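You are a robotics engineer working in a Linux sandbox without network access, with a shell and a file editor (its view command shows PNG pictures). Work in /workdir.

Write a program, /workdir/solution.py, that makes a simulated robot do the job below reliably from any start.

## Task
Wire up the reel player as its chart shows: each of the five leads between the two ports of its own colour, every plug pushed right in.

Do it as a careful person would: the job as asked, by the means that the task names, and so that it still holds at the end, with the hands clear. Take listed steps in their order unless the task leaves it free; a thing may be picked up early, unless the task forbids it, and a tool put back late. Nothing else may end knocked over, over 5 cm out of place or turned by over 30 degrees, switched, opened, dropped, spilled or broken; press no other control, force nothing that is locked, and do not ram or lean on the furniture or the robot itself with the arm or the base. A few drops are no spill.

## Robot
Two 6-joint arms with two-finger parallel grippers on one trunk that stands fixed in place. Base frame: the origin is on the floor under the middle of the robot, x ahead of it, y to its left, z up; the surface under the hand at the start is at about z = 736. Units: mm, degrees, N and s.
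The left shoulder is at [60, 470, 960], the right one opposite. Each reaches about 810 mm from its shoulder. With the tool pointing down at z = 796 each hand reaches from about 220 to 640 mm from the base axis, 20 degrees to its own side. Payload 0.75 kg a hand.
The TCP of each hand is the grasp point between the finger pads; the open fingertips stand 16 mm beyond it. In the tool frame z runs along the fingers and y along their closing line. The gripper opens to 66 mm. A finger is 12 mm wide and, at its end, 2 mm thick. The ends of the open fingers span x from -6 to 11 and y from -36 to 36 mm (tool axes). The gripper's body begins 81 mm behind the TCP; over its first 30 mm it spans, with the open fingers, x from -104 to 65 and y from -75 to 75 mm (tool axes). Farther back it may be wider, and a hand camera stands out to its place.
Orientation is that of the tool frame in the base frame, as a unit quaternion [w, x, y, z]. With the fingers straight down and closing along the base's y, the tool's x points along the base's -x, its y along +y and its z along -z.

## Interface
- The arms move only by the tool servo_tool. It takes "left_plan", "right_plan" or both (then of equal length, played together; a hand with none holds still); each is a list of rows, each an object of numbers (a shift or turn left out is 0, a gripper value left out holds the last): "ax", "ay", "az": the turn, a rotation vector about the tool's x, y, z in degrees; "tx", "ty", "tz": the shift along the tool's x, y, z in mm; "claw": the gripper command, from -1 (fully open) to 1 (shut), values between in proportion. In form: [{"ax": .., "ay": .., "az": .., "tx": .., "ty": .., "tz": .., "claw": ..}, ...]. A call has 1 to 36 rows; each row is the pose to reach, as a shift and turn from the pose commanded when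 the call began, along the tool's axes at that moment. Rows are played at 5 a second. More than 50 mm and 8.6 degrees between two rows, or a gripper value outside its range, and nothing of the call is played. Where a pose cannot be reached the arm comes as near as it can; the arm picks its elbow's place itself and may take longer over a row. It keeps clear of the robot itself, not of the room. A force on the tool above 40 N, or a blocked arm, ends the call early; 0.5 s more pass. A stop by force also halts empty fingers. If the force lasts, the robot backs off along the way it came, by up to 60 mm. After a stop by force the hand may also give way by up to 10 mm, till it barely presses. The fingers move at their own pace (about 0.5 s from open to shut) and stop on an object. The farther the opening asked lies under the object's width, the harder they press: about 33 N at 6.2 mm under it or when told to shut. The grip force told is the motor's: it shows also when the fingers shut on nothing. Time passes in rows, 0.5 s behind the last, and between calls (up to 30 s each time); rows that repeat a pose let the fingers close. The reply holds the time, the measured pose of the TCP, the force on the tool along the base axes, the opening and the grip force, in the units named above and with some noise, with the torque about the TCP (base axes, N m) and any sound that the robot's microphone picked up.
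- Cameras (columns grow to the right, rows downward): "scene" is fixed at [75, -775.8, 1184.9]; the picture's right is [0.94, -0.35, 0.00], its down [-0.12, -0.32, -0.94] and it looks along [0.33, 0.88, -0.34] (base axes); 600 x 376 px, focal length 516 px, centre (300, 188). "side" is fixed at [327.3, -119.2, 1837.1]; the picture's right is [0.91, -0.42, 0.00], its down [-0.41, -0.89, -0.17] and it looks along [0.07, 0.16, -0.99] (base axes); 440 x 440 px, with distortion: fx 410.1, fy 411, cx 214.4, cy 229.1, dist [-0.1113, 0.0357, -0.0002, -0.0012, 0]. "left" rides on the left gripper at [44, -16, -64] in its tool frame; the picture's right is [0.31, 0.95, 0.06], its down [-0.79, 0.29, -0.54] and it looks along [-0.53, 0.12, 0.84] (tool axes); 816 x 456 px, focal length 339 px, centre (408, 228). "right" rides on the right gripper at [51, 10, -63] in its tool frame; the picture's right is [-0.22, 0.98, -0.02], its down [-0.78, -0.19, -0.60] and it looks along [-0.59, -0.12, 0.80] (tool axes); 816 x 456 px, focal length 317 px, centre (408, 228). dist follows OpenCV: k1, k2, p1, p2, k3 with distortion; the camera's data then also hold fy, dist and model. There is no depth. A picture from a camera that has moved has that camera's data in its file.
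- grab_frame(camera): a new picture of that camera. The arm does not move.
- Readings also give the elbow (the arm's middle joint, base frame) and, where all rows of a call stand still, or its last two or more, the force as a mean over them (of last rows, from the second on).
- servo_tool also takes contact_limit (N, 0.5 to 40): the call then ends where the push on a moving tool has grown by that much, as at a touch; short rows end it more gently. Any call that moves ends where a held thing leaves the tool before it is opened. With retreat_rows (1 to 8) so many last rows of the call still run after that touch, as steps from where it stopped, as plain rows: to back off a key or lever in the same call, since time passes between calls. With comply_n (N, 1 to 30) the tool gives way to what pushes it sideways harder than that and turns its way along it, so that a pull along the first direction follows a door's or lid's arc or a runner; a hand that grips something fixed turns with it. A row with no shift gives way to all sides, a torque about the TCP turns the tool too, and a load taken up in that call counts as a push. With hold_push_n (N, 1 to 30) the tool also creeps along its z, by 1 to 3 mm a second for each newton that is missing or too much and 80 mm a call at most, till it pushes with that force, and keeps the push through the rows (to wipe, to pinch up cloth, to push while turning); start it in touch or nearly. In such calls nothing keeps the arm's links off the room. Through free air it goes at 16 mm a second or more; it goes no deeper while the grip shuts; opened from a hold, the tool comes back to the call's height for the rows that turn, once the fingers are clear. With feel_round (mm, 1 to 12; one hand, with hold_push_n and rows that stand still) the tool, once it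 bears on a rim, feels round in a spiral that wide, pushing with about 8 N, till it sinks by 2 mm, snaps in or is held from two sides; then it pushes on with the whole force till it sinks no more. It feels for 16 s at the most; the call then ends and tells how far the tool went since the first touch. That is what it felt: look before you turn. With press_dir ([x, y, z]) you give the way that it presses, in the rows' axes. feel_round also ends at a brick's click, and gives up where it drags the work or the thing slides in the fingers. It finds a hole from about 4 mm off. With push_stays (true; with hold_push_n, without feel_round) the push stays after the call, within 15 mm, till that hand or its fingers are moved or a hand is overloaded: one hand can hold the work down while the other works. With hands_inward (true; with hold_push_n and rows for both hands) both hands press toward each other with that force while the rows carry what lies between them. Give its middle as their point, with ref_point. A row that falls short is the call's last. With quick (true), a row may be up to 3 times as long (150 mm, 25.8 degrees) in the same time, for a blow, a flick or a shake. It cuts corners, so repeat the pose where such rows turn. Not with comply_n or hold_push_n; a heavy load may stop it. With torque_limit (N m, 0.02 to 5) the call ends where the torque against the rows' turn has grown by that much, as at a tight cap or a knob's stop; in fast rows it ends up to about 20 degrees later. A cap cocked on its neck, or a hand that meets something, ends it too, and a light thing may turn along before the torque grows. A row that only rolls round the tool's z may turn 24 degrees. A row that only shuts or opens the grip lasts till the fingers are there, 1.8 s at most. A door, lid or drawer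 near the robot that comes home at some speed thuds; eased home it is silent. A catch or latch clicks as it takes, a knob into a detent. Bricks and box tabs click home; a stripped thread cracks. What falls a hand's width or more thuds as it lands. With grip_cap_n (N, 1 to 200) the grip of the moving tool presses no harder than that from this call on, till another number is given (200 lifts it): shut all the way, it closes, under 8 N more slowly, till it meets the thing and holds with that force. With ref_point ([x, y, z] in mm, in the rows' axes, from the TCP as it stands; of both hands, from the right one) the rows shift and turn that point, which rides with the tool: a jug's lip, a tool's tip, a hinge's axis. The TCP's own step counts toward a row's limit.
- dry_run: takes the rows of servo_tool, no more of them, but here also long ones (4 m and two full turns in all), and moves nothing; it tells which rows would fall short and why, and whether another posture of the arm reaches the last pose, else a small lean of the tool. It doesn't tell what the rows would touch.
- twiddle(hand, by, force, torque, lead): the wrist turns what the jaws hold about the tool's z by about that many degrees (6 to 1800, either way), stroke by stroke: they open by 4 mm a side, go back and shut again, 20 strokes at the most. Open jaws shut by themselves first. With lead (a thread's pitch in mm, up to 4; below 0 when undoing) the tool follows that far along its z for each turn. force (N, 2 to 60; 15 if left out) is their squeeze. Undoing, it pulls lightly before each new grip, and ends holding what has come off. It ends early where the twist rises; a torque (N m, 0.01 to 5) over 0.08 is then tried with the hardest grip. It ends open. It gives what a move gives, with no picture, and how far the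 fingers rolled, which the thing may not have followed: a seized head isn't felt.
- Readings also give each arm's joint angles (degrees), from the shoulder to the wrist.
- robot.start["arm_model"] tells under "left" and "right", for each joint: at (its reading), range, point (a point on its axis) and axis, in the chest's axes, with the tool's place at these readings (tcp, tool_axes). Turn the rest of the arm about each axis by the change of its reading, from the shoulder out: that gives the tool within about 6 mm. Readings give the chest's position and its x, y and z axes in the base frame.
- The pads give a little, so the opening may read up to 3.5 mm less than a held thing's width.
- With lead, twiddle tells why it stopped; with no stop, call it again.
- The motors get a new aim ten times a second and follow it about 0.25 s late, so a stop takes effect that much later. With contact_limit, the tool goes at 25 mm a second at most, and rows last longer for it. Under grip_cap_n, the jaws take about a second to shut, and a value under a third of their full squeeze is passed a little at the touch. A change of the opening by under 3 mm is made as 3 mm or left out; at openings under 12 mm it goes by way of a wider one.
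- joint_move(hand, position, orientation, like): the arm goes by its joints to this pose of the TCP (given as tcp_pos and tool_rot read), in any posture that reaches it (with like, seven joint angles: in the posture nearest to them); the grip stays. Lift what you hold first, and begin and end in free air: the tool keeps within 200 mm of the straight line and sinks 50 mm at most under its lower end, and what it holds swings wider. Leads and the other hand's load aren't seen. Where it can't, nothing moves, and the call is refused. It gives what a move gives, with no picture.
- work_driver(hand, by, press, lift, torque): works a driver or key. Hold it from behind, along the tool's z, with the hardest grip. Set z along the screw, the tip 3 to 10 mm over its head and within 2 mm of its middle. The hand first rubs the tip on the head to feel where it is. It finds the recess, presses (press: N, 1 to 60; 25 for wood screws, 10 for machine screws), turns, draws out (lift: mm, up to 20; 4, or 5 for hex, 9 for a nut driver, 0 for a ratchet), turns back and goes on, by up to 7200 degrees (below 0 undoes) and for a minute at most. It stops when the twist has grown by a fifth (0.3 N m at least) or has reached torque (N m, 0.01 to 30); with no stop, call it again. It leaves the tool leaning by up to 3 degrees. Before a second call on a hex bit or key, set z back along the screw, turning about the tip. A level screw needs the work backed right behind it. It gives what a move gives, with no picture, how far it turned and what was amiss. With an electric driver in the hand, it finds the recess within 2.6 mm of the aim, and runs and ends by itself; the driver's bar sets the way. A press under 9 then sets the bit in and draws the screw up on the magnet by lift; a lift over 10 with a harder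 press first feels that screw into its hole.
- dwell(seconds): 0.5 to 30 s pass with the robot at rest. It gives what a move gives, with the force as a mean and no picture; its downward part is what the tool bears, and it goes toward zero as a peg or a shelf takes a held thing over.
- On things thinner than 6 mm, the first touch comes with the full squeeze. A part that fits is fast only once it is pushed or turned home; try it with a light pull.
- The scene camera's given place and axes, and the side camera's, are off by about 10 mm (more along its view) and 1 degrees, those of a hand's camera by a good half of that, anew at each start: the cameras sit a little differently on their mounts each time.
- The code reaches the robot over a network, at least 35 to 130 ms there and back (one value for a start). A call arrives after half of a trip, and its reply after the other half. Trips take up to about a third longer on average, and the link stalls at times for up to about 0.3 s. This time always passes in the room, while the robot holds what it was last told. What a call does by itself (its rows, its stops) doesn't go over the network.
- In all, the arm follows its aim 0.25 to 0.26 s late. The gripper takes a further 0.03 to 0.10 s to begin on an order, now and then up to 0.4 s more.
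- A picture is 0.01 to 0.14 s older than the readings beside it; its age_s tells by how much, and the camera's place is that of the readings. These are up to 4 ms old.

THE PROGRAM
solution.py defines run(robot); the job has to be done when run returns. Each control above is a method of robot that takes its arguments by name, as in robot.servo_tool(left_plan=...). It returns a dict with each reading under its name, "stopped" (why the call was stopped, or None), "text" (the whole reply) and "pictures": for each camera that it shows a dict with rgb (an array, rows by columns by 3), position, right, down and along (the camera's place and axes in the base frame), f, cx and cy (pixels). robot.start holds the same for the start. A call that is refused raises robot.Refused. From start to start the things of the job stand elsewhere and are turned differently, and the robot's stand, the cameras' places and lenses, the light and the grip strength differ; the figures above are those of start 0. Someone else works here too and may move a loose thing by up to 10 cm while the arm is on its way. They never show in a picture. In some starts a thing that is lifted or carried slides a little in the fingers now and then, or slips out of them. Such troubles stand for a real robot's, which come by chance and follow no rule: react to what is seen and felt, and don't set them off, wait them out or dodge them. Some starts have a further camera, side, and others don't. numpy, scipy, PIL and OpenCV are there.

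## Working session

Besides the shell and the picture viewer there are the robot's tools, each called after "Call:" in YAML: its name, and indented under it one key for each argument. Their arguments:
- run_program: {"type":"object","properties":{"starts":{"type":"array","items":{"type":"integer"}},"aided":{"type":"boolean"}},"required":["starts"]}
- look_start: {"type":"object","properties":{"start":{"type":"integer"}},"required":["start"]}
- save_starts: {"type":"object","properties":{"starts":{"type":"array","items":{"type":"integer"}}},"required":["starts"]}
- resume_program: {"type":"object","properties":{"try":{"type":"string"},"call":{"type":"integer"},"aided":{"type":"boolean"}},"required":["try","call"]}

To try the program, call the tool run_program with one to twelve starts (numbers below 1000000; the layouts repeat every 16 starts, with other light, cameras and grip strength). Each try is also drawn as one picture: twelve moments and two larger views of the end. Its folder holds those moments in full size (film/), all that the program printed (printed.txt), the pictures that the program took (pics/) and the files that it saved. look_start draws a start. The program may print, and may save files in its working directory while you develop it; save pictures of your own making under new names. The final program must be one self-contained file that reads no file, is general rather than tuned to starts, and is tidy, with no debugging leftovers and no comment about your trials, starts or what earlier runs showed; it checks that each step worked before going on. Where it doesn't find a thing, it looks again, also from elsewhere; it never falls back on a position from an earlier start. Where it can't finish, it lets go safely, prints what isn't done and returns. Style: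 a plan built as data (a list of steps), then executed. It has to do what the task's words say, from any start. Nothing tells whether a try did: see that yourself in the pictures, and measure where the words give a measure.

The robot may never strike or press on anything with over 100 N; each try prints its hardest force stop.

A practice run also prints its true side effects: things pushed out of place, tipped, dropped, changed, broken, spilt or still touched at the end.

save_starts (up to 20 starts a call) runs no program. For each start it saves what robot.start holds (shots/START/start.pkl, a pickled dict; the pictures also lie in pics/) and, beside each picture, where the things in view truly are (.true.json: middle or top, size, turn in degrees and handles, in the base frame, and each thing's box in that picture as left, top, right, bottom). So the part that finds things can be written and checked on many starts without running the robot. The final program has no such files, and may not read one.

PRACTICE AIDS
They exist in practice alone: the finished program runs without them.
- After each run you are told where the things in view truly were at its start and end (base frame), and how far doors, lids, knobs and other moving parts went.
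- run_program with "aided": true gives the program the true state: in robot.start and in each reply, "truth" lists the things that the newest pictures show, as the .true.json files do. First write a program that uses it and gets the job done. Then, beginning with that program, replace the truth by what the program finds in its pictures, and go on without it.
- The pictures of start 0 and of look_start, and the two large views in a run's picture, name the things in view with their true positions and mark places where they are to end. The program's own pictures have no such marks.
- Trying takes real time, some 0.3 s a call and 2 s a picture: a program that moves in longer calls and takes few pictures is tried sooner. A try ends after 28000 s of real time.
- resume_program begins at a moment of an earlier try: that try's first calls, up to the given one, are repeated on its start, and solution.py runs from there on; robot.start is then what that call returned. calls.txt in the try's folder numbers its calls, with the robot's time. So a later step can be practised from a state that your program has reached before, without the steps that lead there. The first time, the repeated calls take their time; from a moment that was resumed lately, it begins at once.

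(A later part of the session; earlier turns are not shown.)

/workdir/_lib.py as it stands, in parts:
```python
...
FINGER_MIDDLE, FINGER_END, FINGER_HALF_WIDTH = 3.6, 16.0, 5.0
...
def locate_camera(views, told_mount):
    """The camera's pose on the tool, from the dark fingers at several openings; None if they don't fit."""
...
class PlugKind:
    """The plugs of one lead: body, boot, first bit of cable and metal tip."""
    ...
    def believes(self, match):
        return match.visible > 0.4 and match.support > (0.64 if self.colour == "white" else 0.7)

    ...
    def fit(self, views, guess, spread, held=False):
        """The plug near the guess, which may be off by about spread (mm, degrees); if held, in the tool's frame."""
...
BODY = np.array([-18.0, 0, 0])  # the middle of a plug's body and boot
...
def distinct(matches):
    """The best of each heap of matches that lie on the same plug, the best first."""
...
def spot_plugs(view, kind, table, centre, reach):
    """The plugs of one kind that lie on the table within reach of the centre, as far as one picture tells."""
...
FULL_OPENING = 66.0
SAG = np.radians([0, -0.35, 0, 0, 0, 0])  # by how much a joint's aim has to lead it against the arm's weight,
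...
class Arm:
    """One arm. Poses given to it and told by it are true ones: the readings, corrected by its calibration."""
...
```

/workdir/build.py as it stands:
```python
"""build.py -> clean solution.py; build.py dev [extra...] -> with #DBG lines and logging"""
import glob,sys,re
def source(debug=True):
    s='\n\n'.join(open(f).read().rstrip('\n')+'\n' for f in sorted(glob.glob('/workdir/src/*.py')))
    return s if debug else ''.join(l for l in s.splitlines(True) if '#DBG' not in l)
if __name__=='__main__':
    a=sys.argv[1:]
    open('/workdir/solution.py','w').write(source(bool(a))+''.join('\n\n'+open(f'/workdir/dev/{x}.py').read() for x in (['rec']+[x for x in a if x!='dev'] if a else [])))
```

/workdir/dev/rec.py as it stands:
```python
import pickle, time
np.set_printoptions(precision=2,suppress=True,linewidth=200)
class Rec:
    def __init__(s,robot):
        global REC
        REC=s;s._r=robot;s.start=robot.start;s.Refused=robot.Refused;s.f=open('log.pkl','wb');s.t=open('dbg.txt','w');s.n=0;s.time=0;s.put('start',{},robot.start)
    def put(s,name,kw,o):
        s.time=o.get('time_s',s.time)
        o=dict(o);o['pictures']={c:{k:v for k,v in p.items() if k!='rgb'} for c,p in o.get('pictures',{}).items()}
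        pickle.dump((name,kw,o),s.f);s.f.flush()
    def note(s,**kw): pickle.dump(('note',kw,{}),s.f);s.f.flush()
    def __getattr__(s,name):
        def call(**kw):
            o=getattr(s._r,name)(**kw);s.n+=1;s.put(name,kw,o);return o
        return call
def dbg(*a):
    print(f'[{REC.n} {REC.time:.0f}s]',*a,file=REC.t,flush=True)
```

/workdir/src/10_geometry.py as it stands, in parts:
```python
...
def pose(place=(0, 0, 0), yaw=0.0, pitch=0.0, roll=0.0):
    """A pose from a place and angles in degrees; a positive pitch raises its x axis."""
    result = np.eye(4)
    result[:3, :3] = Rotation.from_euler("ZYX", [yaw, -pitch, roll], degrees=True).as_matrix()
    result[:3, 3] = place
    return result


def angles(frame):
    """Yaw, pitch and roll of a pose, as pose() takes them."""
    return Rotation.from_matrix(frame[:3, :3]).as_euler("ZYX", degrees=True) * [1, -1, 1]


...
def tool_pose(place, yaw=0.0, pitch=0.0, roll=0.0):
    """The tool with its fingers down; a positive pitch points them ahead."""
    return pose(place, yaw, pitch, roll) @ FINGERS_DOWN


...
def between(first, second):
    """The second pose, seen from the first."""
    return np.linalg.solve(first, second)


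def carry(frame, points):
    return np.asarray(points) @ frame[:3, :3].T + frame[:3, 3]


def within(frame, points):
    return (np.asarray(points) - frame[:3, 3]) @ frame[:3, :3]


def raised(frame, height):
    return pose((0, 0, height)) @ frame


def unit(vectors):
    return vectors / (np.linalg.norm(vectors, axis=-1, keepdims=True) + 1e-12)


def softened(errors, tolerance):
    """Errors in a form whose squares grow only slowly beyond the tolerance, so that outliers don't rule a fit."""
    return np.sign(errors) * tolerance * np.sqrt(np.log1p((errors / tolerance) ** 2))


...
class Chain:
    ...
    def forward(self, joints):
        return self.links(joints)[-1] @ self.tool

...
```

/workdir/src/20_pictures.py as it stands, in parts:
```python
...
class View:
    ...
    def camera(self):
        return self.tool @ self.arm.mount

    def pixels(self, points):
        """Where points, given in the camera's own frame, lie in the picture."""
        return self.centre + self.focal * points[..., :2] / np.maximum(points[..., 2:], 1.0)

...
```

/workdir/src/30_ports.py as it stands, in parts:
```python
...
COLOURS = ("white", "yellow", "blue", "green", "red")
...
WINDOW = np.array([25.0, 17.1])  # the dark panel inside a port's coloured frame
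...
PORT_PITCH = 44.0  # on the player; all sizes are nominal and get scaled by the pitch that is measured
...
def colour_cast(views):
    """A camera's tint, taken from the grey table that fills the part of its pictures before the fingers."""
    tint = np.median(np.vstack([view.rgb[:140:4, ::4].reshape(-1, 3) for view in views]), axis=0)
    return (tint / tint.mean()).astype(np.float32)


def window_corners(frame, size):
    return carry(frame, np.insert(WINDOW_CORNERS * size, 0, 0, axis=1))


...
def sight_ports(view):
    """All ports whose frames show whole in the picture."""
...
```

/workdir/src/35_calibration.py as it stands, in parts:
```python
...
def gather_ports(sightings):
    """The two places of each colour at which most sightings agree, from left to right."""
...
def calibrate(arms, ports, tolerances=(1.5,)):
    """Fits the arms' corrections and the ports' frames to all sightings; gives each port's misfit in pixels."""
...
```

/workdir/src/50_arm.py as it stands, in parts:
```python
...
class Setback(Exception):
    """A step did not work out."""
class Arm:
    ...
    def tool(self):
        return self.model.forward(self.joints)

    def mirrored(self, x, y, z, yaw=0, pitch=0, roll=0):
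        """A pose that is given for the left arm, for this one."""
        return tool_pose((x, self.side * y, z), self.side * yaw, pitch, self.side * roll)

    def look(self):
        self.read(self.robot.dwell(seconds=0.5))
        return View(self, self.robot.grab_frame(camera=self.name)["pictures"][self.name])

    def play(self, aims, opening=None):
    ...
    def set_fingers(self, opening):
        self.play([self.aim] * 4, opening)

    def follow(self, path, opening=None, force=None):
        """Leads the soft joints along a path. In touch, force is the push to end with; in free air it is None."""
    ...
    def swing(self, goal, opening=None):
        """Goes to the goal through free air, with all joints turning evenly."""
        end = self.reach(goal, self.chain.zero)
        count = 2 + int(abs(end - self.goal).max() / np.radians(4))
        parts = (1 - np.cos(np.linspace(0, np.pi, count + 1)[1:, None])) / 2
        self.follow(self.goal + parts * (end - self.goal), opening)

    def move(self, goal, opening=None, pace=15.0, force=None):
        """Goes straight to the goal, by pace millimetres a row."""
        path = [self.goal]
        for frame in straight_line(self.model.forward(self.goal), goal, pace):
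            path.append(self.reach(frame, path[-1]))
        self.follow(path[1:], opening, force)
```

```bash
cd /workdir && cat >> src/35_calibration.py <<'EOF'


def refined_frame(port, sightings, scale):
    """A port's frame as near sightings show it."""
    def misfit(shift):
        corners = window_corners(port.frame @ pose(shift), WINDOW * scale)
        error = np.array([seen.view.pixels(within(seen.view.camera, corners)) - seen.corners for seen in sightings])
        common = error.mean(axis=1, keepdims=True)
        return np.r_[softened(np.r_[common.ravel() / 0.3, (error - common).ravel() / 0.6], 3), shift / 1.0]

    return port.frame @ pose(least_squares(misfit, np.zeros(3)).x)
EOF
cat > src/60_handling.py <<'EOF'
# ---------------------------------------------------------------- handling a plug

PARKED = (330, 330, 1000)
CRUISE = 105.0  # height of the fingertips over the table on the way,
CARRY = 66.0  # and of a carried plug
TIP_CLEARANCE = 1.3
FINGERTIP = np.array([FINGER_MIDDLE, 0, FINGER_END])
MOST_PUSH = 34.0


def level(frame):
    return pose(frame[:3, 3], angles(frame)[0])


@dataclass
class Hand:
    """An arm at work on one kind of plug, with its fingers at one pitch."""
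    arm: Arm
    kind: PlugKind
    pitch: float
    table: float
    held: np.ndarray = None  # the plug in the tool's frame

    @property
    def grip(self):
        """The tool in the frame of a plug that it takes off the table."""
        height = TIP_CLEARANCE - self.kind.height / 2 + FINGER_HALF_WIDTH * np.sin(np.radians(self.pitch))
        return tool_pose((-13, 0, height), pitch=self.pitch) @ pose(-FINGERTIP)

    def ease(self, *frames):
        return min(self.arm.ease(level(frame) @ self.grip) for frame in frames)

    def at_height(self, tool, height):
        return raised(tool, self.table + height - carry(tool, FINGERTIP)[2])

    def rise(self, height=CRUISE):
        if carry(self.arm.tool, FINGERTIP)[2] < self.table + height - 10:
            self.arm.move(self.at_height(self.arm.model.forward(self.arm.goal), height))

    def go_over(self, tool, height=CRUISE, opening=None):
        self.rise(height)
        self.arm.swing(self.at_height(tool, height), opening)

    def measure_port(self, port, scale):
        """The port's frame, seen from close by with the empty hand turned as it will be for plugging."""
        stands = [port.frame @ pose(shift) @ self.grip for shift in ((-22, 18, 34), (-22, -18, 34), (-10, 0, 24))]
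        self.go_over(stands[0], opening=FULL_OPENING)
        sightings = []
        for stand in stands:
            self.arm.move(stand)
            sightings += [seen for seen in sight_ports(self.arm.look())
                          if np.linalg.norm(seen.place - port.frame[:3, 3]) < 15]
        frame = refined_frame(port, sightings, scale) if sightings else port.frame
        dbg(' port', len(sightings), within(port.frame, frame[:3, 3])) #DBG
        return frame

    def measure_plug(self, frame):
        """Looks at a loose plug from close by, from above and from both sides; gives its frame and the pictures."""
        self.go_over(level(frame) @ pose((-30, 0, 0)) @ self.grip, opening=FULL_OPENING)
        views = []
        for side, height, lean in ((0, 60, max(self.pitch - 25, 0)), (16, 36, self.pitch), (-16, 30, self.pitch)):
            for pitch in np.linspace(lean, self.pitch, 4):
                back = height * np.tan(np.radians(min(pitch + 8, 42)))
                stand = level(frame) @ pose((-back, side, height), pitch=pitch - self.pitch) @ self.grip
                if self.arm.ease(stand) > 0:
                    break
            self.arm.swing(stand)
            views.append(self.arm.look())
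            match = self.kind.fit(views, frame, (2.5, 2.5, 1.5, 10, 3, 4))
            dbg(' plug', six(between(frame, match.frame)), '%.2f %.2f' % (match.support, match.visible)) #DBG
            if not self.kind.believes(match):
                raise Setback("the plug is no longer where it was")
            frame = match.frame
        return frame, views

    def lower(self, goal, opening=None):
        """Brings the fingertips down to the goal, taking a new run at it where they land too far off."""
        self.arm.move(raised(goal, 14), opening, pace=8)
        self.arm.move(raised(goal, 5), pace=3)
        for attempt in range(4):
            if attempt:
                self.arm.move(raised(goal, 6))
            self.arm.move(goal, pace=2)
            error = carry(self.arm.tool, FINGERTIP) - carry(goal, FINGERTIP)
            if np.linalg.norm(error / [2.5, 2.5, 0.8]) < 1 + attempt / 3:
                break
        dbg(' lower', attempt, error) #DBG

    def pick(self, frame):
        frame, _ = self.measure_plug(frame)
        goal = level(frame) @ self.grip
        self.lower(goal, self.kind.width + 15)
        match = self.kind.fit([self.arm.look()], frame, (1.0, 1.0, 0.5, 10, 2, 2))
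        dbg(' astride', six(between(frame, match.frame)), '%.2f' % match.support) #DBG
        if not self.kind.believes(match) or np.linalg.norm(match.frame[:3, 3] - frame[:3, 3]) > 4:
            raise Setback("the plug is not between the fingers")
        self.arm.set_fingers(0)
        lying = self.grip @ between(self.arm.tool, match.frame)
        self.held = between(self.grip, pose(lying[:3, 3] * [1, 0, 1], *angles(lying) * [0, 1, self.kind.round]))
        dbg(' shut', self.arm.opening, six(self.grip @ self.held)) #DBG
        self.check_hold()
        self.arm.move(raised(goal, 15), pace=5)
        self.rise(CARRY)

    def check_hold(self):
        if abs(self.arm.opening + 1 - self.kind.width) > 3.5:
            raise Setback("the fingers don't hold the plug's body")

    def measure_hold(self):
        """Sees how the plug sits in the fingers now."""
        self.check_hold()
        view = self.arm.look()
        spreads = np.array([[1.5, 0.3, 1.0, 2, 3, 0.7], [5, 0.3, 3, 2, 10, 0.7]]) + [0, 0, 0, 10 * self.kind.round, 0, 0]
        match = max((self.kind.fit([view], self.held, spread, held=True) for spread in spreads), key=lambda m: m.support)
        dbg(' held', six(self.grip @ match.frame), '%.2f %.2f' % (match.support, match.visible)) #DBG
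        if match.support > 0.5:
            self.held = match.frame

    def holding(self, frame):
        """The tool's pose that brings the held plug into this frame; a round one may stay rolled."""
        roll = angles(self.grip @ self.held)[2] if self.kind.round else 0
        return frame @ pose(roll=roll) @ np.linalg.inv(self.held)

    def tip(self, socket):
        return within(socket, carry(self.arm.tool @ self.held, (self.kind.tip, 0, 0)))

    def bring_tip(self, socket, depth, across, pace=2.5, push=None):
        goal = self.holding(socket @ pose((depth - self.kind.tip, *across)))
        self.arm.move(goal, pace=pace, force=None if push is None else push * socket[:3, 0])
        if depth > -4: dbg('   %.1f' % depth, push, self.tip(socket), angles(between(socket, self.arm.tool @ self.held))[:2], (self.arm.force @ socket[:3, :3]).round(), self.arm.heard) #DBG
        return self.tip(socket)

    def find_hole(self, socket):
        """Pokes at the likeliest place, and after a miss at the next likeliest, till the tip goes in."""
        places = np.mgrid[-4:4.1:0.2, -4:4.1:0.2].reshape(2, -1).T
        odds = (1 + ((places / [1.0, 1.4]) ** 2).sum(axis=1)) ** -2.0
        across = np.zeros(2)
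        for _ in range(14):
            for attempt in range(3):
                self.bring_tip(socket, -9, across, pace=4)
                if attempt == 0:
                    self.measure_hold()
                if np.linalg.norm(self.bring_tip(socket, -2.5, across)[1:] - across) < 0.8:
                    break
            tip = self.bring_tip(socket, 4.5, across, pace=1.5, push=0)
            if -0.8 < tip[0] < 2:
                tip = self.bring_tip(socket, tip[0] + 3, tip[1:], push=6)
            if tip[0] >= 2:
                return tip
            odds *= 1 - 0.8 * np.exp(-((places - tip[1:]) ** 2).sum(axis=1) / 0.8)
            across = places[odds.argmax()]
        raise Setback("the plug does not go into the port")

    def press_home(self, socket, tip):
        """Pushes along the port's axis, harder where the plug sticks, till it clicks."""
        push, across = 4.0, tip[1:] / 2
        while "snap" not in self.arm.heard:
            if push > MOST_PUSH:
                raise Setback("the plug does not click")
            depth = tip[0]
            tip = self.bring_tip(socket, depth + 2.5, across, push=push)
            across = across - 0.3 * (tip[1:] - across) * [0, 1]
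            push += 4 if tip[0] < depth + 1 else 1
        self.bring_tip(socket, tip[0] + 2, across, push=push - 4)
        self.measure_hold() #DBG
        dbg(' HOME', self.kind.colour, self.arm.name, self.pitch, 'push', push, six(between(socket, self.arm.tool @ self.held))) #DBG

    def insert(self, socket):
        self.go_over(self.holding(socket @ pose((-self.kind.tip - 22, 0, 0))), CARRY)
        self.measure_hold()
        self.bring_tip(socket, -16, (0, 0), pace=6)
        self.press_home(socket, self.find_hole(socket))
        self.let_go()

    def let_go(self):
        """Eases off, opens the fingers a little and lifts them clear."""
        self.arm.goal, self.arm.heading = self.arm.joints, np.zeros(6)
        self.arm.follow([self.arm.goal] * 2, force=np.zeros(3))
        self.arm.set_fingers(self.kind.width + 14)
        self.held = None
        self.arm.move(pose((-6, 0, 26)) @ self.arm.tool, pace=6)

    def lay_down(self, frame):
        self.go_over(level(frame) @ self.grip, CARRY)
        self.lower(raised(level(frame) @ self.grip, 1.5))
        self.let_go()
EOF
cat > src/70_job.py <<'EOF'
# ---------------------------------------------------------------- the job

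# Poses of the left hand, mirrored for the right one: x, y, z, yaw, pitch, roll.
PORT_LOOKOUTS = (
    (350, 260, 930, 10, 15, 0), (380, 250, 890, -30, 25, -15), (370, 170, 900, 25, 35, 15),
    (400, 110, 880, 20, 40, -20), (370, 130, 960, -5, 5, 0), (400, 60, 880, -30, 35, 15),
    (400, 0, 880, -10, 45, 0), (420, 120, 850, 0, 45, 0), (420, 270, 860, 10, 25, 10))
FINGER_LOOKOUTS = ((340, 150, 830), (320, 60, 850), (330, 240, 850))
PLUG_LOOKOUTS = ((340, 300, 950, 10), (340, 90, 950, -10))


@dataclass
class Step:
    title: str
    action: object
    arguments: tuple = ()
    tries: int = 1


class Job:
    def __init__(self, robot):
        self.arms = [Arm(robot, name) for name in ("left", "right")]
        self.ports, self.plugged = [], []
        self.loose = {colour: [] for colour in COLOURS}
        self.kinds, self.scale, self.table, self.hand = {}, None, None, None

    def park(self, arm):
        if np.linalg.norm(arm.tool[:3, 3] - arm.mirrored(*PARKED)[:3, 3]) > 30:
            if self.hand:
                self.hand.rise()
            arm.swing(arm.mirrored(*PARKED), FULL_OPENING)

    def make_room(self, arm):
        for other in self.arms:
            if other is not arm:
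                self.park(other)

    def look_from(self, arm, stand):
        self.make_room(arm)
        if self.hand:
            self.hand.rise()
        arm.swing(stand, FULL_OPENING)
        return arm.look()

    def find_fingers(self, arm):
        for stand in FINGER_LOOKOUTS:
            views = [self.look_from(arm, arm.mirrored(*stand))]
            for opening in (44, 22, 12):
                arm.set_fingers(opening)
                views.append(arm.look())
            mount = locate_camera(views, arm.told_mount)
            if mount is not None:
                arm.mount = mount
                return
        raise Setback("the fingers don't show in the pictures")

    def find_ports(self):
        sightings = []
        for arm in self.arms[::-1]:
            views = [self.look_from(arm, arm.mirrored(*stand)) for stand in PORT_LOOKOUTS]
            arm.tint = colour_cast(views)
            sightings += [seen for view in views for seen in sight_ports(view)]
        ports = gather_ports(sightings)
        if len(ports) < 2 * len(COLOURS):
            raise Setback("not all ports were seen")
        misfit = calibrate(self.arms, ports, (100, 20, 1.5))
        self.ports = ports
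        places = np.array([port.frame[:3, 3] for port in ports])
        self.scale = np.sort(np.linalg.norm(np.diff(places, axis=0), axis=1))[:4].mean() / PORT_PITCH
        self.table = places[:, 2].mean() - PORT_HEIGHT * self.scale
        self.kinds = {colour: PlugKind(colour, self.scale) for colour in COLOURS}
        dbg('cal', misfit, self.scale, six(ports[4].frame)) #DBG
        REC.note(cal=[(a.correction, a.mount, a.tint) for a in self.arms], ports=[(p.colour, p.frame) for p in ports], scale=self.scale, table=self.table) #DBG

    def find_plugs(self):
        views = [self.look_from(arm, arm.mirrored(*stand)) for arm in self.arms for stand in PLUG_LOOKOUTS]
        for colour, kind in self.kinds.items():
            matches = [match for view in views for match in spot_plugs(view, kind, self.table, view.tool[:3, 3] + [80, 0, 0], 220)]
            self.loose[colour] = [match.frame for match in distinct(matches)[:2]]
            dbg(colour, *[(six(m.frame)[[0, 1, 3]].round(), round(m.support, 2)) for m in distinct(matches)]) #DBG

    def find_plug(self, port):
        """Where a loose plug for this port lies now; of two, the one on the port's side."""
        kind = self.kinds[port.colour]
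        mate = next(other for other in self.ports if other.colour == port.colour and other is not port)
        toward = port.frame[:3, 3] - mate.frame[:3, 3]
        known = sorted(self.loose[port.colour], key=lambda frame: -frame[:3, 3] @ toward)
        stands = [(self.arms[int(frame[1, 3] < 0)], (np.clip(frame[0, 3] - 70, 280, 380 + abs(frame[1, 3]) / 3), max(abs(frame[1, 3]), 70), 920)) for frame in known[:1]]
        stands += [(arm, stand) for arm in sorted(self.arms, key=lambda arm: -arm.side * port.frame[1, 3]) for stand in PLUG_LOOKOUTS]
        wanted, matches = 1 if mate in self.plugged else 2, []
        for arm, stand in stands:
            view = self.look_from(arm, arm.mirrored(*stand))
            matches = distinct(matches + [match for match in spot_plugs(view, kind, self.table, view.tool[:3, 3] + [70, 0, 0], 200)
                                          if mate not in self.plugged or np.linalg.norm(unit(carry(match.frame, BODY) - view.camera[:3, 3]) - unit(carry(mate.frame, BODY) - view.camera[:3, 3])) > 0.07])
            dbg(' spot', *[(six(m.frame)[[0, 1, 3]].round(), round(m.support, 2)) for m in matches]) #DBG
            if len(matches) >= wanted:
                break
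        if not matches:
            raise Setback("no loose plug is to be seen")
        self.loose[port.colour] = sorted((match.frame for match in matches[:wanted]), key=lambda frame: -frame[:3, 3] @ toward)
        return self.loose[port.colour][0]

    def best_hand(self, colour, frames, pitches=range(15, 51, 5)):
        hands = [Hand(arm, self.kinds[colour], pitch, self.table) for arm in self.arms for pitch in pitches]
        return max(hands, key=lambda hand: min(hand.ease(*frames), 15) - abs(hand.pitch - 33) / 4)

    def take(self, hand):
        self.make_room(hand.arm)
        self.hand = hand
        dbg(' hand', hand.arm.name, hand.pitch) #DBG
        return hand

    def bring_nearer(self, frame, port):
        spots = [port.frame @ pose((-x, y, 0)) for x in (70, 110) for y in np.linspace(0, within(port.frame, frame[:3, 3])[1], 4)]
        spots = [raised(spot, self.table + self.kinds[port.colour].height / 2 - spot[2, 3]) for spot in spots]

        def ease(spot):
            return min(self.best_hand(port.colour, (frame, spot), range(0, 51, 10)).ease(frame, spot),
                       self.best_hand(port.colour, (spot, port.frame), range(20, 51, 10)).ease(spot, port.frame))

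        spot = max(spots, key=ease)
        dbg(' RELAY', six(spot)) #DBG
        hand = self.take(self.best_hand(port.colour, (frame, spot), range(0, 51, 5)))
        hand.pick(frame)
        hand.lay_down(spot)
        self.loose[port.colour][0] = spot

    def plug_in(self, port):
        frame = self.find_plug(port)
        if self.best_hand(port.colour, (frame, port.frame)).ease(frame, port.frame) < 4:
            self.bring_nearer(frame, port)
            frame = self.find_plug(port)
        hand = self.take(self.best_hand(port.colour, (frame, port.frame)))
        socket = hand.measure_port(port, self.scale)
        hand.pick(frame)
        hand.insert(socket)
        match = hand.kind.fit([hand.arm.look()], socket, (2, 0.5, 0.5, 20 if hand.kind.round else 2, 2, 2))
        dbg(' seated', six(between(socket, match.frame)), '%.2f %.2f' % (match.support, match.visible)) #DBG
        self.plugged.append(port)
        del self.loose[port.colour][0]

    def recover(self):
        if self.hand:
            self.hand.let_go()

    def clear_hands(self):
        for arm in self.arms:
            self.park(arm)

    def order(self):
        ways = {}
        for colour in COLOURS:
            plugs = sorted(self.loose[colour], key=lambda frame: -frame[1, 3])
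            for port, frame in zip((port for port in self.ports if port.colour == colour), plugs):
                ways[port] = abs(within(port.frame, frame[:3, 3])[1])
        return sorted(self.ports, key=lambda port: ways.get(port, 1000))


def execute(plan, job):
    """Runs the steps, each again after a setback; gives those that are not done, with the reason."""
    undone = []
    for step in plan:
        for _ in range(step.tries):
            dbg('STEP', step.title) #DBG
            try:
                step.action(*step.arguments)
                break
            except Setback as setback:
                dbg('SETBACK', setback) #DBG
                reason = setback
                job.recover()
        else:
            undone.append((step, reason))
    return undone


def run(robot):
    robot = Rec(robot) #DBG
    job = Job(robot)
    plan = [Step(f"find the {arm.name} fingers", job.find_fingers, (arm,)) for arm in job.arms]
    plan += [Step("find the ports", job.find_ports), Step("find the plugs", job.find_plugs)]
    undone = execute(plan, job)
    plan = [Step(f"plug {port.colour} {job.ports.index(port)}", job.plug_in, (port,), 3) for port in job.order()]
    undone += execute(plan + [Step("clear the hands", job.clear_hands)], job)
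    for step, reason in undone:
        print(f"Not done: {step.title} ({reason})")
EOF
sed -i 's/^PORT_PITCH = 44.0  #.*/PORT_PITCH, PORT_HEIGHT = 44.0, 38.5  # all sizes are nominal; the pitch of the ports on the player tells their scale/' src/30_ports.py
cat >> dev/rec.py <<'EOF'
def six(F): return np.r_[F[:3,3],angles(F)]
np.set_printoptions(formatter={'float':lambda x:'%.1f'%x},legacy='1.25')
EOF
python3 build.py dev
```

```text
(no output)
```

Call:
run_program:
  starts: [1]
  aided: true

```text
start 1: the program ran to its end; ended at 1849 s after 1557 calls; force stops 4, the hardest at 40 N; side effects: none; picture: runs/010_start1/film.png
truly, at the start (base frame, mm): red sound lead middle [301.0, -83.0, 741.0]; red sound plug middle [427.0, -84.0, 744.0], turned -101.0 degrees; red sound plug middle [409.0, -149.0, 744.0], turned -103.0 degrees; blue usb lead middle [316.0, -53.0, 742.0]; blue usb plug middle [401.0, 37.0, 743.0], turned -61.0 degrees; blue usb plug middle [437.0, -25.0, 743.0], turned -60.0 degrees; white sound lead middle [265.0, 198.0, 741.0]; white sound plug middle [385.0, 237.0, 744.0], turned -89.0 degrees; white sound plug middle [387.0, 165.0, 744.0], turned -89.0 degrees; green power lead middle [358.0, -361.0, 741.0]; green power plug middle [439.0, -270.0, 744.0], turned -54.0 degrees; green power plug middle [481.0, -328.0, 744.0], turned -54.0 degrees; yellow video lead middle [324.0, 333.0, 741.0]; yellow video plug middle [444.0, 364.0, 744.0], turned -92.0 degrees; yellow video plug middle [442.0, 292.0, 744.0], turned -92.0 degrees; tiny paintbrush middle [348.0, -439.0, 780.0], turned 97.0 degrees
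truly, at the end (base frame, mm): red sound lead middle [426.0, -170.0, 757.0]; red sound plug middle [516.0, -37.0, 778.0], turned -83.0 degrees; red sound plug middle [540.0, -293.0, 779.0], turned -87.0 degrees; blue usb lead middle [384.0, -37.0, 745.0]; blue usb plug middle [496.0, 49.0, 771.0], turned -77.0 degrees; blue usb plug middle [483.0, -47.0, 744.0], turned -52.0 degrees; white sound lead middle [372.0, 244.0, 760.0]; white sound plug middle [467.0, 371.0, 779.0], turned -83.0 degrees; white sound plug middle [494.0, 144.0, 779.0], turned -83.0 degrees; green power lead middle [441.0, -130.0, 764.0]; green power plug middle [535.0, -203.0, 778.0], turned -83.0 degrees; green power plug middle [506.0, 7.0, 780.0], turned -80.0 degrees; yellow video lead middle [368.0, 243.0, 745.0]; yellow video plug middle [477.0, 245.0, 776.0], turned -74.0 degrees; yellow video plug middle [449.0, 292.0, 744.0], turned -51.0 degrees; tiny paintbrush middle [348.0, -439.0, 780.0], turned 97.0 degrees
Not done: plug blue 4 (the plug does not go into the port)
Not done: plug blue 7 (the plug is not between the fingers)
Not done: plug red 9 (stopped in row 1 (right hand): the force on the tool passed its limit at 40 N (the readings are from after the stop); the commanded pose is now the measured one)
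Not done: plug yellow 3 (the plug is no longer where it was)
Not done: plug green 5 (stopped in row 1 (right hand): the force on the tool passed its limit at 40 N (the readings are from after the stop); the commanded pose is now the measured one)
```

```bash
cd /workdir && wc runs/010_start1/dbg.txt; head -110 runs/010_start1/dbg.txt | sed 's/ [0-9]*s\]/]/' | cut -c1-200
```

```text
  603  6382 35781 runs/010_start1/dbg.txt
[0] STEP find the left fingers
[13] STEP find the right fingers
[26] STEP find the ports
[81] cal [0.2 0.1 0.1 0.1 0.2 0.1 0.1 0.2 0.1 0.2] 1.032914733205755 [519.5 47.7 777.6 6.2 -0.0 0.0]
[81] STEP find the plugs
[94] white (array([402.0, 160.0, 0.0]), 0.88) (array([402.0, 232.0, -0.0]), 0.88) (array([562.0, 415.0, 91.0]), 0.74)
[94] yellow (array([465.0, 290.0, -4.0]), 0.96) (array([468.0, 359.0, -2.0]), 0.91)
[94] blue (array([416.0, 40.0, 29.0]), 0.97) (array([451.0, -24.0, 29.0]), 0.96)
[94] green (array([446.0, -267.0, 36.0]), 0.97) (array([489.0, -326.0, 35.0]), 0.96)
[94] red (array([440.0, -91.0, -7.0]), 0.98) (array([419.0, -158.0, -14.0]), 0.96)
[94] STEP plug blue 4
[98]  spot (array([420.0, 38.0, 28.0]), 0.96) (array([451.0, -24.0, 30.0]), 0.98)
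[98]  hand left 35
[108]  port 3 [-0.0 0.4 0.3]
[113]  plug [-3.0 3.8 8.4 0.9 0.4 2.7] 0.90 1.00
[116]  plug [-0.9 -0.3 1.3 0.1 -1.8 0.6] 0.83 1.00
[119]  plug [0.3 -0.2 -0.1 -0.2 0.3 -2.1] 0.80 1.00
[122]  lower 0 [1.3 0.3 0.5]
[124]  astride [-0.2 -0.0 -0.1 -0.4 0.8 -1.5] 0.85
[125]  shut 16.0 [-1.2 0.0 -0.5 0.0 -0.4 0.0]
[130]  held [-1.9 -0.1 0.4 0.0 -0.7 1.2] 0.88 0.79
[134]  held [-2.3 -0.3 0.7 -0.3 -0.3 0.5] 0.92 0.79
[135]    -2.5 None [-2.7 -1.0 1.5] [-0.0 -0.2] [-7.0 14.0 3.0] 
[137]    -2.5 None [-2.9 1.7 -0.8] [0.2 -0.2] [-7.0 10.0 2.0] 
[139]    -2.5 None [-2.7 0.8 1.0] [0.1 -0.2] [-7.0 11.0 1.0] 
[140]    4.5 0 [-0.5 -1.3 1.6] [-0.0 -0.2] [-12.0 17.0 5.0] 
[141]    2.5 6 [-0.6 -1.4 1.4] [0.0 -0.6] [-7.0 6.0 -5.0] 
[144]  held [-2.4 -0.4 0.3 -0.3 -2.0 0.4] 0.91 0.79
[145]    -2.5 None [-1.5 -0.3 3.9] [0.2 0.1] [-7.0 11.0 4.0] 
[147]    -2.5 None [-2.6 0.5 2.6] [0.1 0.1] [-6.0 9.0 2.0] 
[149]    -2.5 None [-2.9 0.6 1.1] [0.1 0.2] [-7.0 13.0 3.0] 
[150]    4.5 0 [-0.0 -1.3 1.0] [-0.2 0.0] [-8.0 10.0 5.0] 
[151]    3.0 6 [-0.0 -1.4 1.0] [0.2 -0.5] [-7.0 3.0 0.0] 
[154]  held [-2.2 -0.3 0.2 -0.3 -1.9 0.3] 0.91 0.79
[155]    -2.5 None [-2.2 2.0 2.0] [0.1 -0.1] [-8.0 12.0 4.0] 
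[157]    -2.5 None [-1.1 -0.0 2.8] [-0.2 0.3] [-7.0 13.0 4.0] 
[159]    -2.5 None [-2.7 -0.2 2.1] [-0.2 -0.2] [-6.0 12.0 3.0] 
[160]    4.5 0 [0.1 -1.2 2.3] [0.4 -0.2] [-12.0 18.0 7.0] 
[161]    3.1 6 [-0.0 -1.3 2.4] [0.2 -0.3] [-2.0 -4.0 -6.0] 
[164]  held [-2.3 -0.2 -0.7 -0.0 -5.3 0.5] 0.92 0.78
[165]    -2.5 None [-2.9 -1.3 2.0] [-0.2 0.1] [-0.0 1.0 3.0] 
[167]    -2.5 None [-2.4 0.4 1.6] [0.3 0.1] [-5.0 10.0 3.0] 
[169]    -2.5 None [-1.9 -0.7 1.6] [-0.2 0.1] [-6.0 11.0 3.0] 
[170]    4.5 0 [-0.9 -1.9 1.0] [0.4 -0.4] [-16.0 21.0 8.0] 
[173]  held [-2.4 -0.2 -0.8 -0.0 -5.9 0.3] 0.93 0.78
[174]    -2.5 None [-1.2 -0.9 4.0] [-0.2 0.3] [-6.0 14.0 3.0] 
[176]    -2.5 None [-3.6 1.7 -1.9] [-0.1 -0.4] [-5.0 9.0 1.0] 
[178]    -2.5 None [-2.0 0.6 1.4] [-0.2 -0.3] [-5.0 9.0 2.0] 
[179]    4.5 0 [-0.5 -1.9 1.6] [0.1 -0.4] [-14.0 19.0 7.0] 
[180]    2.5 6 [-0.7 -1.9 1.7] [-0.1 -0.4] [-8.0 8.0 -3.0] 
[183]  held [-2.5 -0.3 -1.2 -0.1 -7.5 0.3] 0.93 0.80
[184]    -2.5 None [-2.3 -1.0 3.0] [0.0 0.0] [-4.0 7.0 3.0] 
[186]    -2.5 None [-1.9 -2.1 2.7] [-0.2 -0.2] [-7.0 12.0 4.0] 
[188]    -2.5 None [-1.9 -1.4 3.6] [0.1 0.0] [-8.0 11.0 4.0] 
[189]    4.5 0 [-1.0 -2.0 1.5] [0.5 -0.2] [-16.0 21.0 10.0] 
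[192]  held [-2.7 -0.1 -1.7 0.3 -9.6 0.5] 0.92 0.79
[193]    -2.5 None [-1.7 -1.2 0.7] [-0.2 0.1] [1.0 -4.0 2.0] 
[195]    -2.5 None [-2.5 -1.0 1.9] [-0.3 -0.0] [-5.0 11.0 3.0] 
[197]    -2.5 None [-3.2 -0.6 1.2] [-0.3 -0.2] [-5.0 10.0 4.0] 
[198]    4.5 0 [-1.1 -2.1 1.0] [-0.0 -0.5] [-16.0 21.0 9.0] 
[201]  held [-2.8 -0.1 -1.8 0.4 -10.1 0.3] 0.92 0.79
[202]    -2.5 None [-1.7 -0.9 3.9] [-0.2 0.2] [-6.0 12.0 3.0] 
[204]    -2.5 None [-2.5 -1.8 1.6] [-0.1 -0.2] [-6.0 12.0 3.0] 
[206]    -2.5 None [-2.4 -0.0 1.7] [0.0 -0.1] [-7.0 11.0 4.0] 
[207]    4.5 0 [-1.0 -1.8 1.2] [0.6 -0.5] [-16.0 22.0 11.0] 
[210]  held [-3.0 -0.1 -1.9 0.5 -10.8 0.1] 0.92 0.79
[211]    -2.5 None [-1.6 -0.8 3.1] [-0.0 0.3] [-6.0 13.0 4.0] 
[213]    -2.5 None [-2.8 -2.2 2.1] [-0.2 -0.2] [-7.0 12.0 3.0] 
[215]    -2.5 None [-1.5 -1.4 2.5] [0.2 0.0] [-5.0 11.0 4.0] 
[216]    4.5 0 [-1.1 -1.8 2.0] [0.1 -0.2] [-14.0 20.0 10.0] 
[219]  held [-3.1 -0.2 -2.7 0.2 -13.8 0.1] 0.94 0.79
[220]    -2.5 None [-2.1 -1.1 3.3] [0.2 -0.1] [-6.0 12.0 5.0] 
[222]    -2.5 None [-2.1 -1.1 2.3] [-0.1 0.1] [-6.0 12.0 4.0] 
[224]    -2.5 None [-2.1 -0.5 1.8] [0.2 0.0] [-6.0 10.0 4.0] 
[225]    4.5 0 [-1.0 -1.8 0.9] [0.1 -0.1] [-13.0 19.0 7.0] 
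[228]  held [-3.1 -0.3 -2.7 -0.0 -13.8 0.0] 0.95 0.79
[229]    -2.5 None [-3.6 -0.8 1.9] [-0.1 0.1] [-5.0 11.0 4.0] 
[231]    -2.5 None [-2.5 0.3 2.0] [-0.0 -0.1] [-7.0 10.0 5.0] 
[233]    -2.5 None [-1.9 0.3 -0.1] [-0.3 -0.2] [-7.0 10.0 5.0] 
[234]    4.5 0 [-0.6 -1.8 0.5] [0.1 -0.1] [-16.0 19.0 10.0] 
[235]    2.4 6 [-0.8 -2.0 0.5] [0.2 -0.3] [-13.0 12.0 6.0] 
[238]  held [-3.1 -0.3 -2.5 0.0 -13.1 0.1] 0.92 0.80
[239]    -2.5 None [-3.2 0.9 -3.2] [-0.0 -0.3] [-4.0 8.0 2.0] 
[241]    -2.5 None [-1.7 -0.2 2.7] [0.1 0.0] [-6.0 11.0 5.0] 
[243]    -2.5 None [-1.5 -1.2 2.3] [-0.4 -0.1] [-6.0 8.0 5.0] 
[244]    4.5 0 [-0.9 -2.0 2.0] [0.1 -0.2] [-16.0 21.0 11.0] 
[247]  held [-3.3 -0.4 -3.2 -0.2 -15.8 -0.2] 0.95 0.77
[248]    -2.5 None [-1.6 -0.2 3.7] [0.5 0.3] [-3.0 7.0 3.0] 
[250]    -2.5 None [-3.3 -0.6 0.1] [-0.0 -0.2] [-6.0 10.0 4.0] 
[251]    4.5 0 [-0.7 -1.7 0.4] [0.2 -0.4] [-16.0 21.0 10.0] 
[252]    2.3 6 [-0.8 -1.7 0.6] [0.1 -0.3] [-13.0 15.0 5.0] 
[255]  held [-3.4 -0.4 -3.0 -0.3 -15.2 0.0] 0.94 0.77
[256]    -2.5 None [-3.0 -0.4 0.4] [-0.1 -0.1] [-5.0 10.0 3.0] 
[257]    4.5 0 [-1.1 -2.1 0.7] [0.2 -0.3] [-14.0 20.0 9.0] 
[257] SETBACK the plug does not go into the port
[260] STEP plug blue 4
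[264]  spot (array([453.0, -23.0, 34.0]), 0.98) (array([512.0, 42.0, 11.0]), 0.88)
[264]  hand left 35
[274]  port 3 [-0.1 0.2 0.5]
[279]  plug [-1.0 0.8 1.8 1.0 2.1 7.5] 0.93 1.00
[282]  plug [-0.1 0.0 0.0 -0.1 -0.5 -0.6] 0.89 1.00
[285]  plug [-0.5 -0.0 0.4 -0.1 -0.6 0.1] 0.85 1.00
[294]  lower 3 [-0.2 -2.1 1.9]
[296]  astride [-0.7 -0.3 0.7 -0.4 0.5 -1.0] 0.90
[297]  shut 16.2 [-0.4 0.0 -1.5 0.0 -0.0 0.0]
[302]  held [-1.8 -0.3 -1.0 -0.6 -1.1 -0.1] 0.87 0.80
[306]  held [-1.6 -0.4 -0.8 -0.7 -0.4 -0.0] 0.91 0.80
[307]    -2.5 None [-3.0 -0.3 1.2] [0.2 0.1] [-8.0 13.0 3.0] 
[309]    -2.5 None [-3.5 0.3 -0.3] [-0.1 0.0] [-6.0 12.0 3.0] 
[310]    4.5 0 [-0.2 -1.2 1.1] [0.1 -0.1] [-13.0 17.0 7.0] 
```

```bash
cd /workdir && grep -E "HOME|SETBACK|seated|hand|port " runs/010_start1/dbg.txt | sed 's/ [0-9]*s\]/]/' | cut -c1-110 | tail -n +4; cat > dev/e5.py <<'EOF'
def run(robot):
    robot=Rec(robot);arms=[Arm(robot,h) for h in('left','right')]
    np.set_printoptions(formatter={'float':lambda x:'%.2f'%x})
    for a in arms: a.swing(a.mirrored(*PARKED))
    a=arms[0];G=a.mirrored(470,70,870,0,38,0);a.swing(G)
    for i in range(3): a.move(pose((-8,0,0))@G);a.move(G)
    C=a.chain.forward(a.joints+SAG);a.play([C]*3)
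    for nm,amp,rows in(('still',0,[1]),('t',.003,[1]),('t',.04,[1]),('t',.2,[1]),('t',.45,[1]),('t5rows',.45,[-.6,-.2,.2,.6,1]),('t+still',.45,[1,1,1,1]),('back',1,[1,0]),('back',2,[1,0]),('r',.02,[1])):
        X=[]
        for i in range(16):
            s=(-1)**i if nm!='back' else 1
            a.play([C@(pose(yaw=s*amp*r) if nm=='r' else pose((0,s*amp*r,0))) for r in rows])
            X.append(np.r_[a.tool[:3,3],a.force,a.reply['left_wrist_torque'],np.degrees(a.joints)])
        X=np.array(X);dbg(nm,amp,(X[2:]-X[:-2]).std(0)/1.414)
EOF
python3 build.py e5
```

```text
[264]  hand left 35
[274]  port 3 [-0.1 0.2 0.5]
[428] SETBACK the plug does not go into the port
[435]  hand left 35
[445]  port 3 [0.3 0.4 0.2]
[594] SETBACK the plug does not go into the port
[601]  hand left 30
[611]  port 3 [0.2 0.4 0.4]
[652]  HOME white left 30 push 16.0 [-1.8 -0.5 1.1 0.4 -0.2 0.2]
[657]  seated [-1.5 -0.2 0.9 0.0 1.1 1.1] 0.80 1.00
[662]  hand right 35
[672]  port 3 [-0.5 0.6 0.2]
[719]  HOME red right 35 push 21.0 [1.0 -0.6 -0.1 -0.2 -0.6 -0.0]
[724]  seated [0.4 0.2 -0.1 -0.2 -0.7 -1.0] 0.97 1.00
[742]  hand right 35
[752]  port 3 [-0.3 0.4 0.2]
[763] SETBACK the plug is no longer where it was
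[784]  hand right 35
[794]  port 3 [-0.7 0.5 0.4]
[816] SETBACK the plug is not between the fingers
[837]  hand right 35
[847]  port 3 [-0.4 0.4 0.2]
[863] SETBACK the plug is not between the fingers
[870]  hand right 15
[880]  port 3 [-0.7 0.7 0.6]
[921] SETBACK stopped in row 1 (right hand): the force on the tool passed its limit at 40 N (the readings are 
[942]  hand right 25
[952]  port 0 [0.0 0.0 0.0]
[963] SETBACK the plug is no longer where it was
[984]  hand right 25
[994]  port 0 [0.0 0.0 0.0]
[1047]  HOME green right 25 push 27.0 [0.4 0.4 0.1 -0.2 -0.2 -5.8]
[1052]  seated [-0.3 0.8 0.6 -0.4 -0.6 -6.7] 0.96 1.00
[1057]  hand left 15
[1067]  port 3 [-0.2 0.4 0.6]
[1107]  HOME yellow left 15 push 19.0 [-0.5 -0.2 0.6 0.2 0.4 -0.0]
[1112]  seated [-0.7 -0.1 0.4 -0.0 1.2 -0.5] 0.81 1.00
[1116]  hand left 20
[1126]  port 3 [-0.5 -0.0 0.9]
[1173]  HOME white left 20 push 23.0 [-1.3 -0.3 1.3 0.6 -1.4 -1.7]
[1178]  seated [-1.8 -0.2 1.4 0.6 -0.8 -0.9] 0.73 1.00
[1183]  hand right 20
[1193]  port 3 [-0.2 0.6 0.2]
[1231] SETBACK the plug does not click
[1241]  hand right 20
[1251]  port 0 [0.0 0.0 0.0]
[1256] SETBACK the plug is no longer where it was
[1262]  hand right 20
[1272]  port 0 [0.0 0.0 0.0]
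[1291] SETBACK stopped in row 1 (right hand): the force on the tool passed its limit at 40 N (the readings are
[1299]  hand left 35
[1309]  port 3 [0.0 0.3 0.3]
[1327] SETBACK stopped in row 3 (left hand): the arm was blocked (hand on something outside); the commanded po
[1334]  hand left 35
[1344]  port 3 [0.4 0.4 0.0]
[1357] SETBACK stopped in row 4 (left hand): the force on the tool passed its limit at 40 N (the readings are 
[1364]  hand left 35
[1374]  port 3 [0.4 0.4 0.1]
[1385] SETBACK the plug is no longer where it was
[1399]  hand right 35
[1409]  port 3 [-1.0 0.7 0.4]
[1454] SETBACK the plug does not click
[1475]  hand right 35
[1485]  port 0 [0.0 0.0 0.0]
[1496] SETBACK the plug is no longer where it was
[1517]  hand right 35
[1527]  port 0 [0.0 0.0 0.0]
[1552] SETBACK stopped in row 1 (right hand): the force on the tool passed its limit at 40 N (the readings are
[1555] STEP clear the hands
```

Call:
run_program:
  starts: [1]
  aided: true

```text
start 1: the program ran to its end; ended at 165 s after 170 calls; force stops 0; side effects: none; picture: runs/011_start1/film.png
truly, at the start (base frame, mm): red sound lead middle [301.0, -83.0, 741.0]; red sound plug middle [427.0, -84.0, 744.0], turned -101.0 degrees; red sound plug middle [409.0, -149.0, 744.0], turned -103.0 degrees; blue usb lead middle [316.0, -53.0, 742.0]; blue usb plug middle [401.0, 37.0, 743.0], turned -61.0 degrees; blue usb plug middle [437.0, -25.0, 743.0], turned -60.0 degrees; white sound lead middle [265.0, 198.0, 741.0]; white sound plug middle [385.0, 237.0, 744.0], turned -89.0 degrees; white sound plug middle [387.0, 165.0, 744.0], turned -89.0 degrees; green power lead middle [358.0, -361.0, 741.0]; green power plug middle [439.0, -270.0, 744.0], turned -54.0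 degrees; green power plug middle [481.0, -328.0, 744.0], turned -54.0 degrees; yellow video lead middle [324.0, 333.0, 741.0]; yellow video plug middle [444.0, 364.0, 744.0], turned -92.0 degrees; yellow video plug middle [442.0, 292.0, 744.0], turned -92.0 degrees; tiny paintbrush middle [348.0, -439.0, 780.0], turned 97.0 degrees
truly, at the end (base frame, mm): red sound lead middle [301.0, -83.0, 741.0]; red sound plug middle [427.0, -84.0, 744.0], turned -101.0 degrees; red sound plug middle [409.0, -149.0, 744.0], turned -103.0 degrees; blue usb lead middle [316.0, -53.0, 742.0]; blue usb plug middle [401.0, 37.0, 743.0], turned -61.0 degrees; blue usb plug middle [437.0, -25.0, 743.0], turned -60.0 degrees; white sound lead middle [265.0, 198.0, 741.0]; white sound plug middle [385.0, 237.0, 744.0], turned -89.0 degrees; white sound plug middle [387.0, 165.0, 744.0], turned -89.0 degrees; green power lead middle [358.0, -361.0, 741.0]; green power plug middle [439.0, -270.0, 744.0], turned -54.0 degrees; green power plug middle [481.0, -328.0, 744.0], turned -54.0 degrees; yellow video lead middle [324.0, 333.0, 741.0]; yellow video plug middle [444.0, 364.0, 744.0], turned -92.0 degrees; yellow video plug middle [442.0, 292.0, 744.0], turned -92.0 degrees; tiny paintbrush middle [348.0, -439.0, 780.0], turned 97.0 degrees
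```

```bash
cd /workdir && cat runs/011_start1/dbg.txt
```

```text
[26 27s] still 0 [0.00 0.00 0.00 0.37 0.64 0.43 0.01 0.02 0.02 0.00 0.00 0.00 0.00 0.00 0.00]
[42 39s] t 0.003 [0.02 0.00 0.00 0.33 0.34 0.58 0.03 0.02 0.01 0.00 0.00 0.00 0.00 0.00 0.00]
[58 51s] t 0.04 [0.02 0.07 0.03 0.98 1.25 0.52 0.03 0.03 0.03 0.00 0.01 0.02 0.01 0.01 0.01]
[74 63s] t 0.2 [0.10 0.10 0.12 1.71 2.35 0.39 0.04 0.05 0.05 0.01 0.01 0.03 0.02 0.03 0.07]
[90 76s] t 0.45 [0.02 0.00 0.00 1.42 1.99 0.47 0.05 0.04 0.04 0.00 0.00 0.00 0.00 0.00 0.00]
[106 100s] t5rows 0.45 [0.03 0.02 0.00 1.19 2.30 0.77 0.05 0.03 0.06 0.00 0.00 0.01 0.00 0.00 0.01]
[122 122s] t+still 0.45 [0.03 0.08 0.04 1.80 2.46 0.85 0.06 0.04 0.07 0.01 0.01 0.03 0.07 0.02 0.02]
[138 138s] back 1 [0.02 0.07 0.05 0.94 1.35 0.78 0.06 0.05 0.07 0.00 0.01 0.02 0.04 0.04 0.04]
[154 153s] back 2 [0.12 0.05 0.10 2.03 2.23 0.72 0.05 0.04 0.07 0.02 0.01 0.01 0.02 0.03 0.02]
[170 165s] r 0.02 [0.00 0.05 0.00 1.78 2.60 0.56 0.05 0.05 0.07 0.00 0.01 0.01 0.00 0.01 0.00]
```

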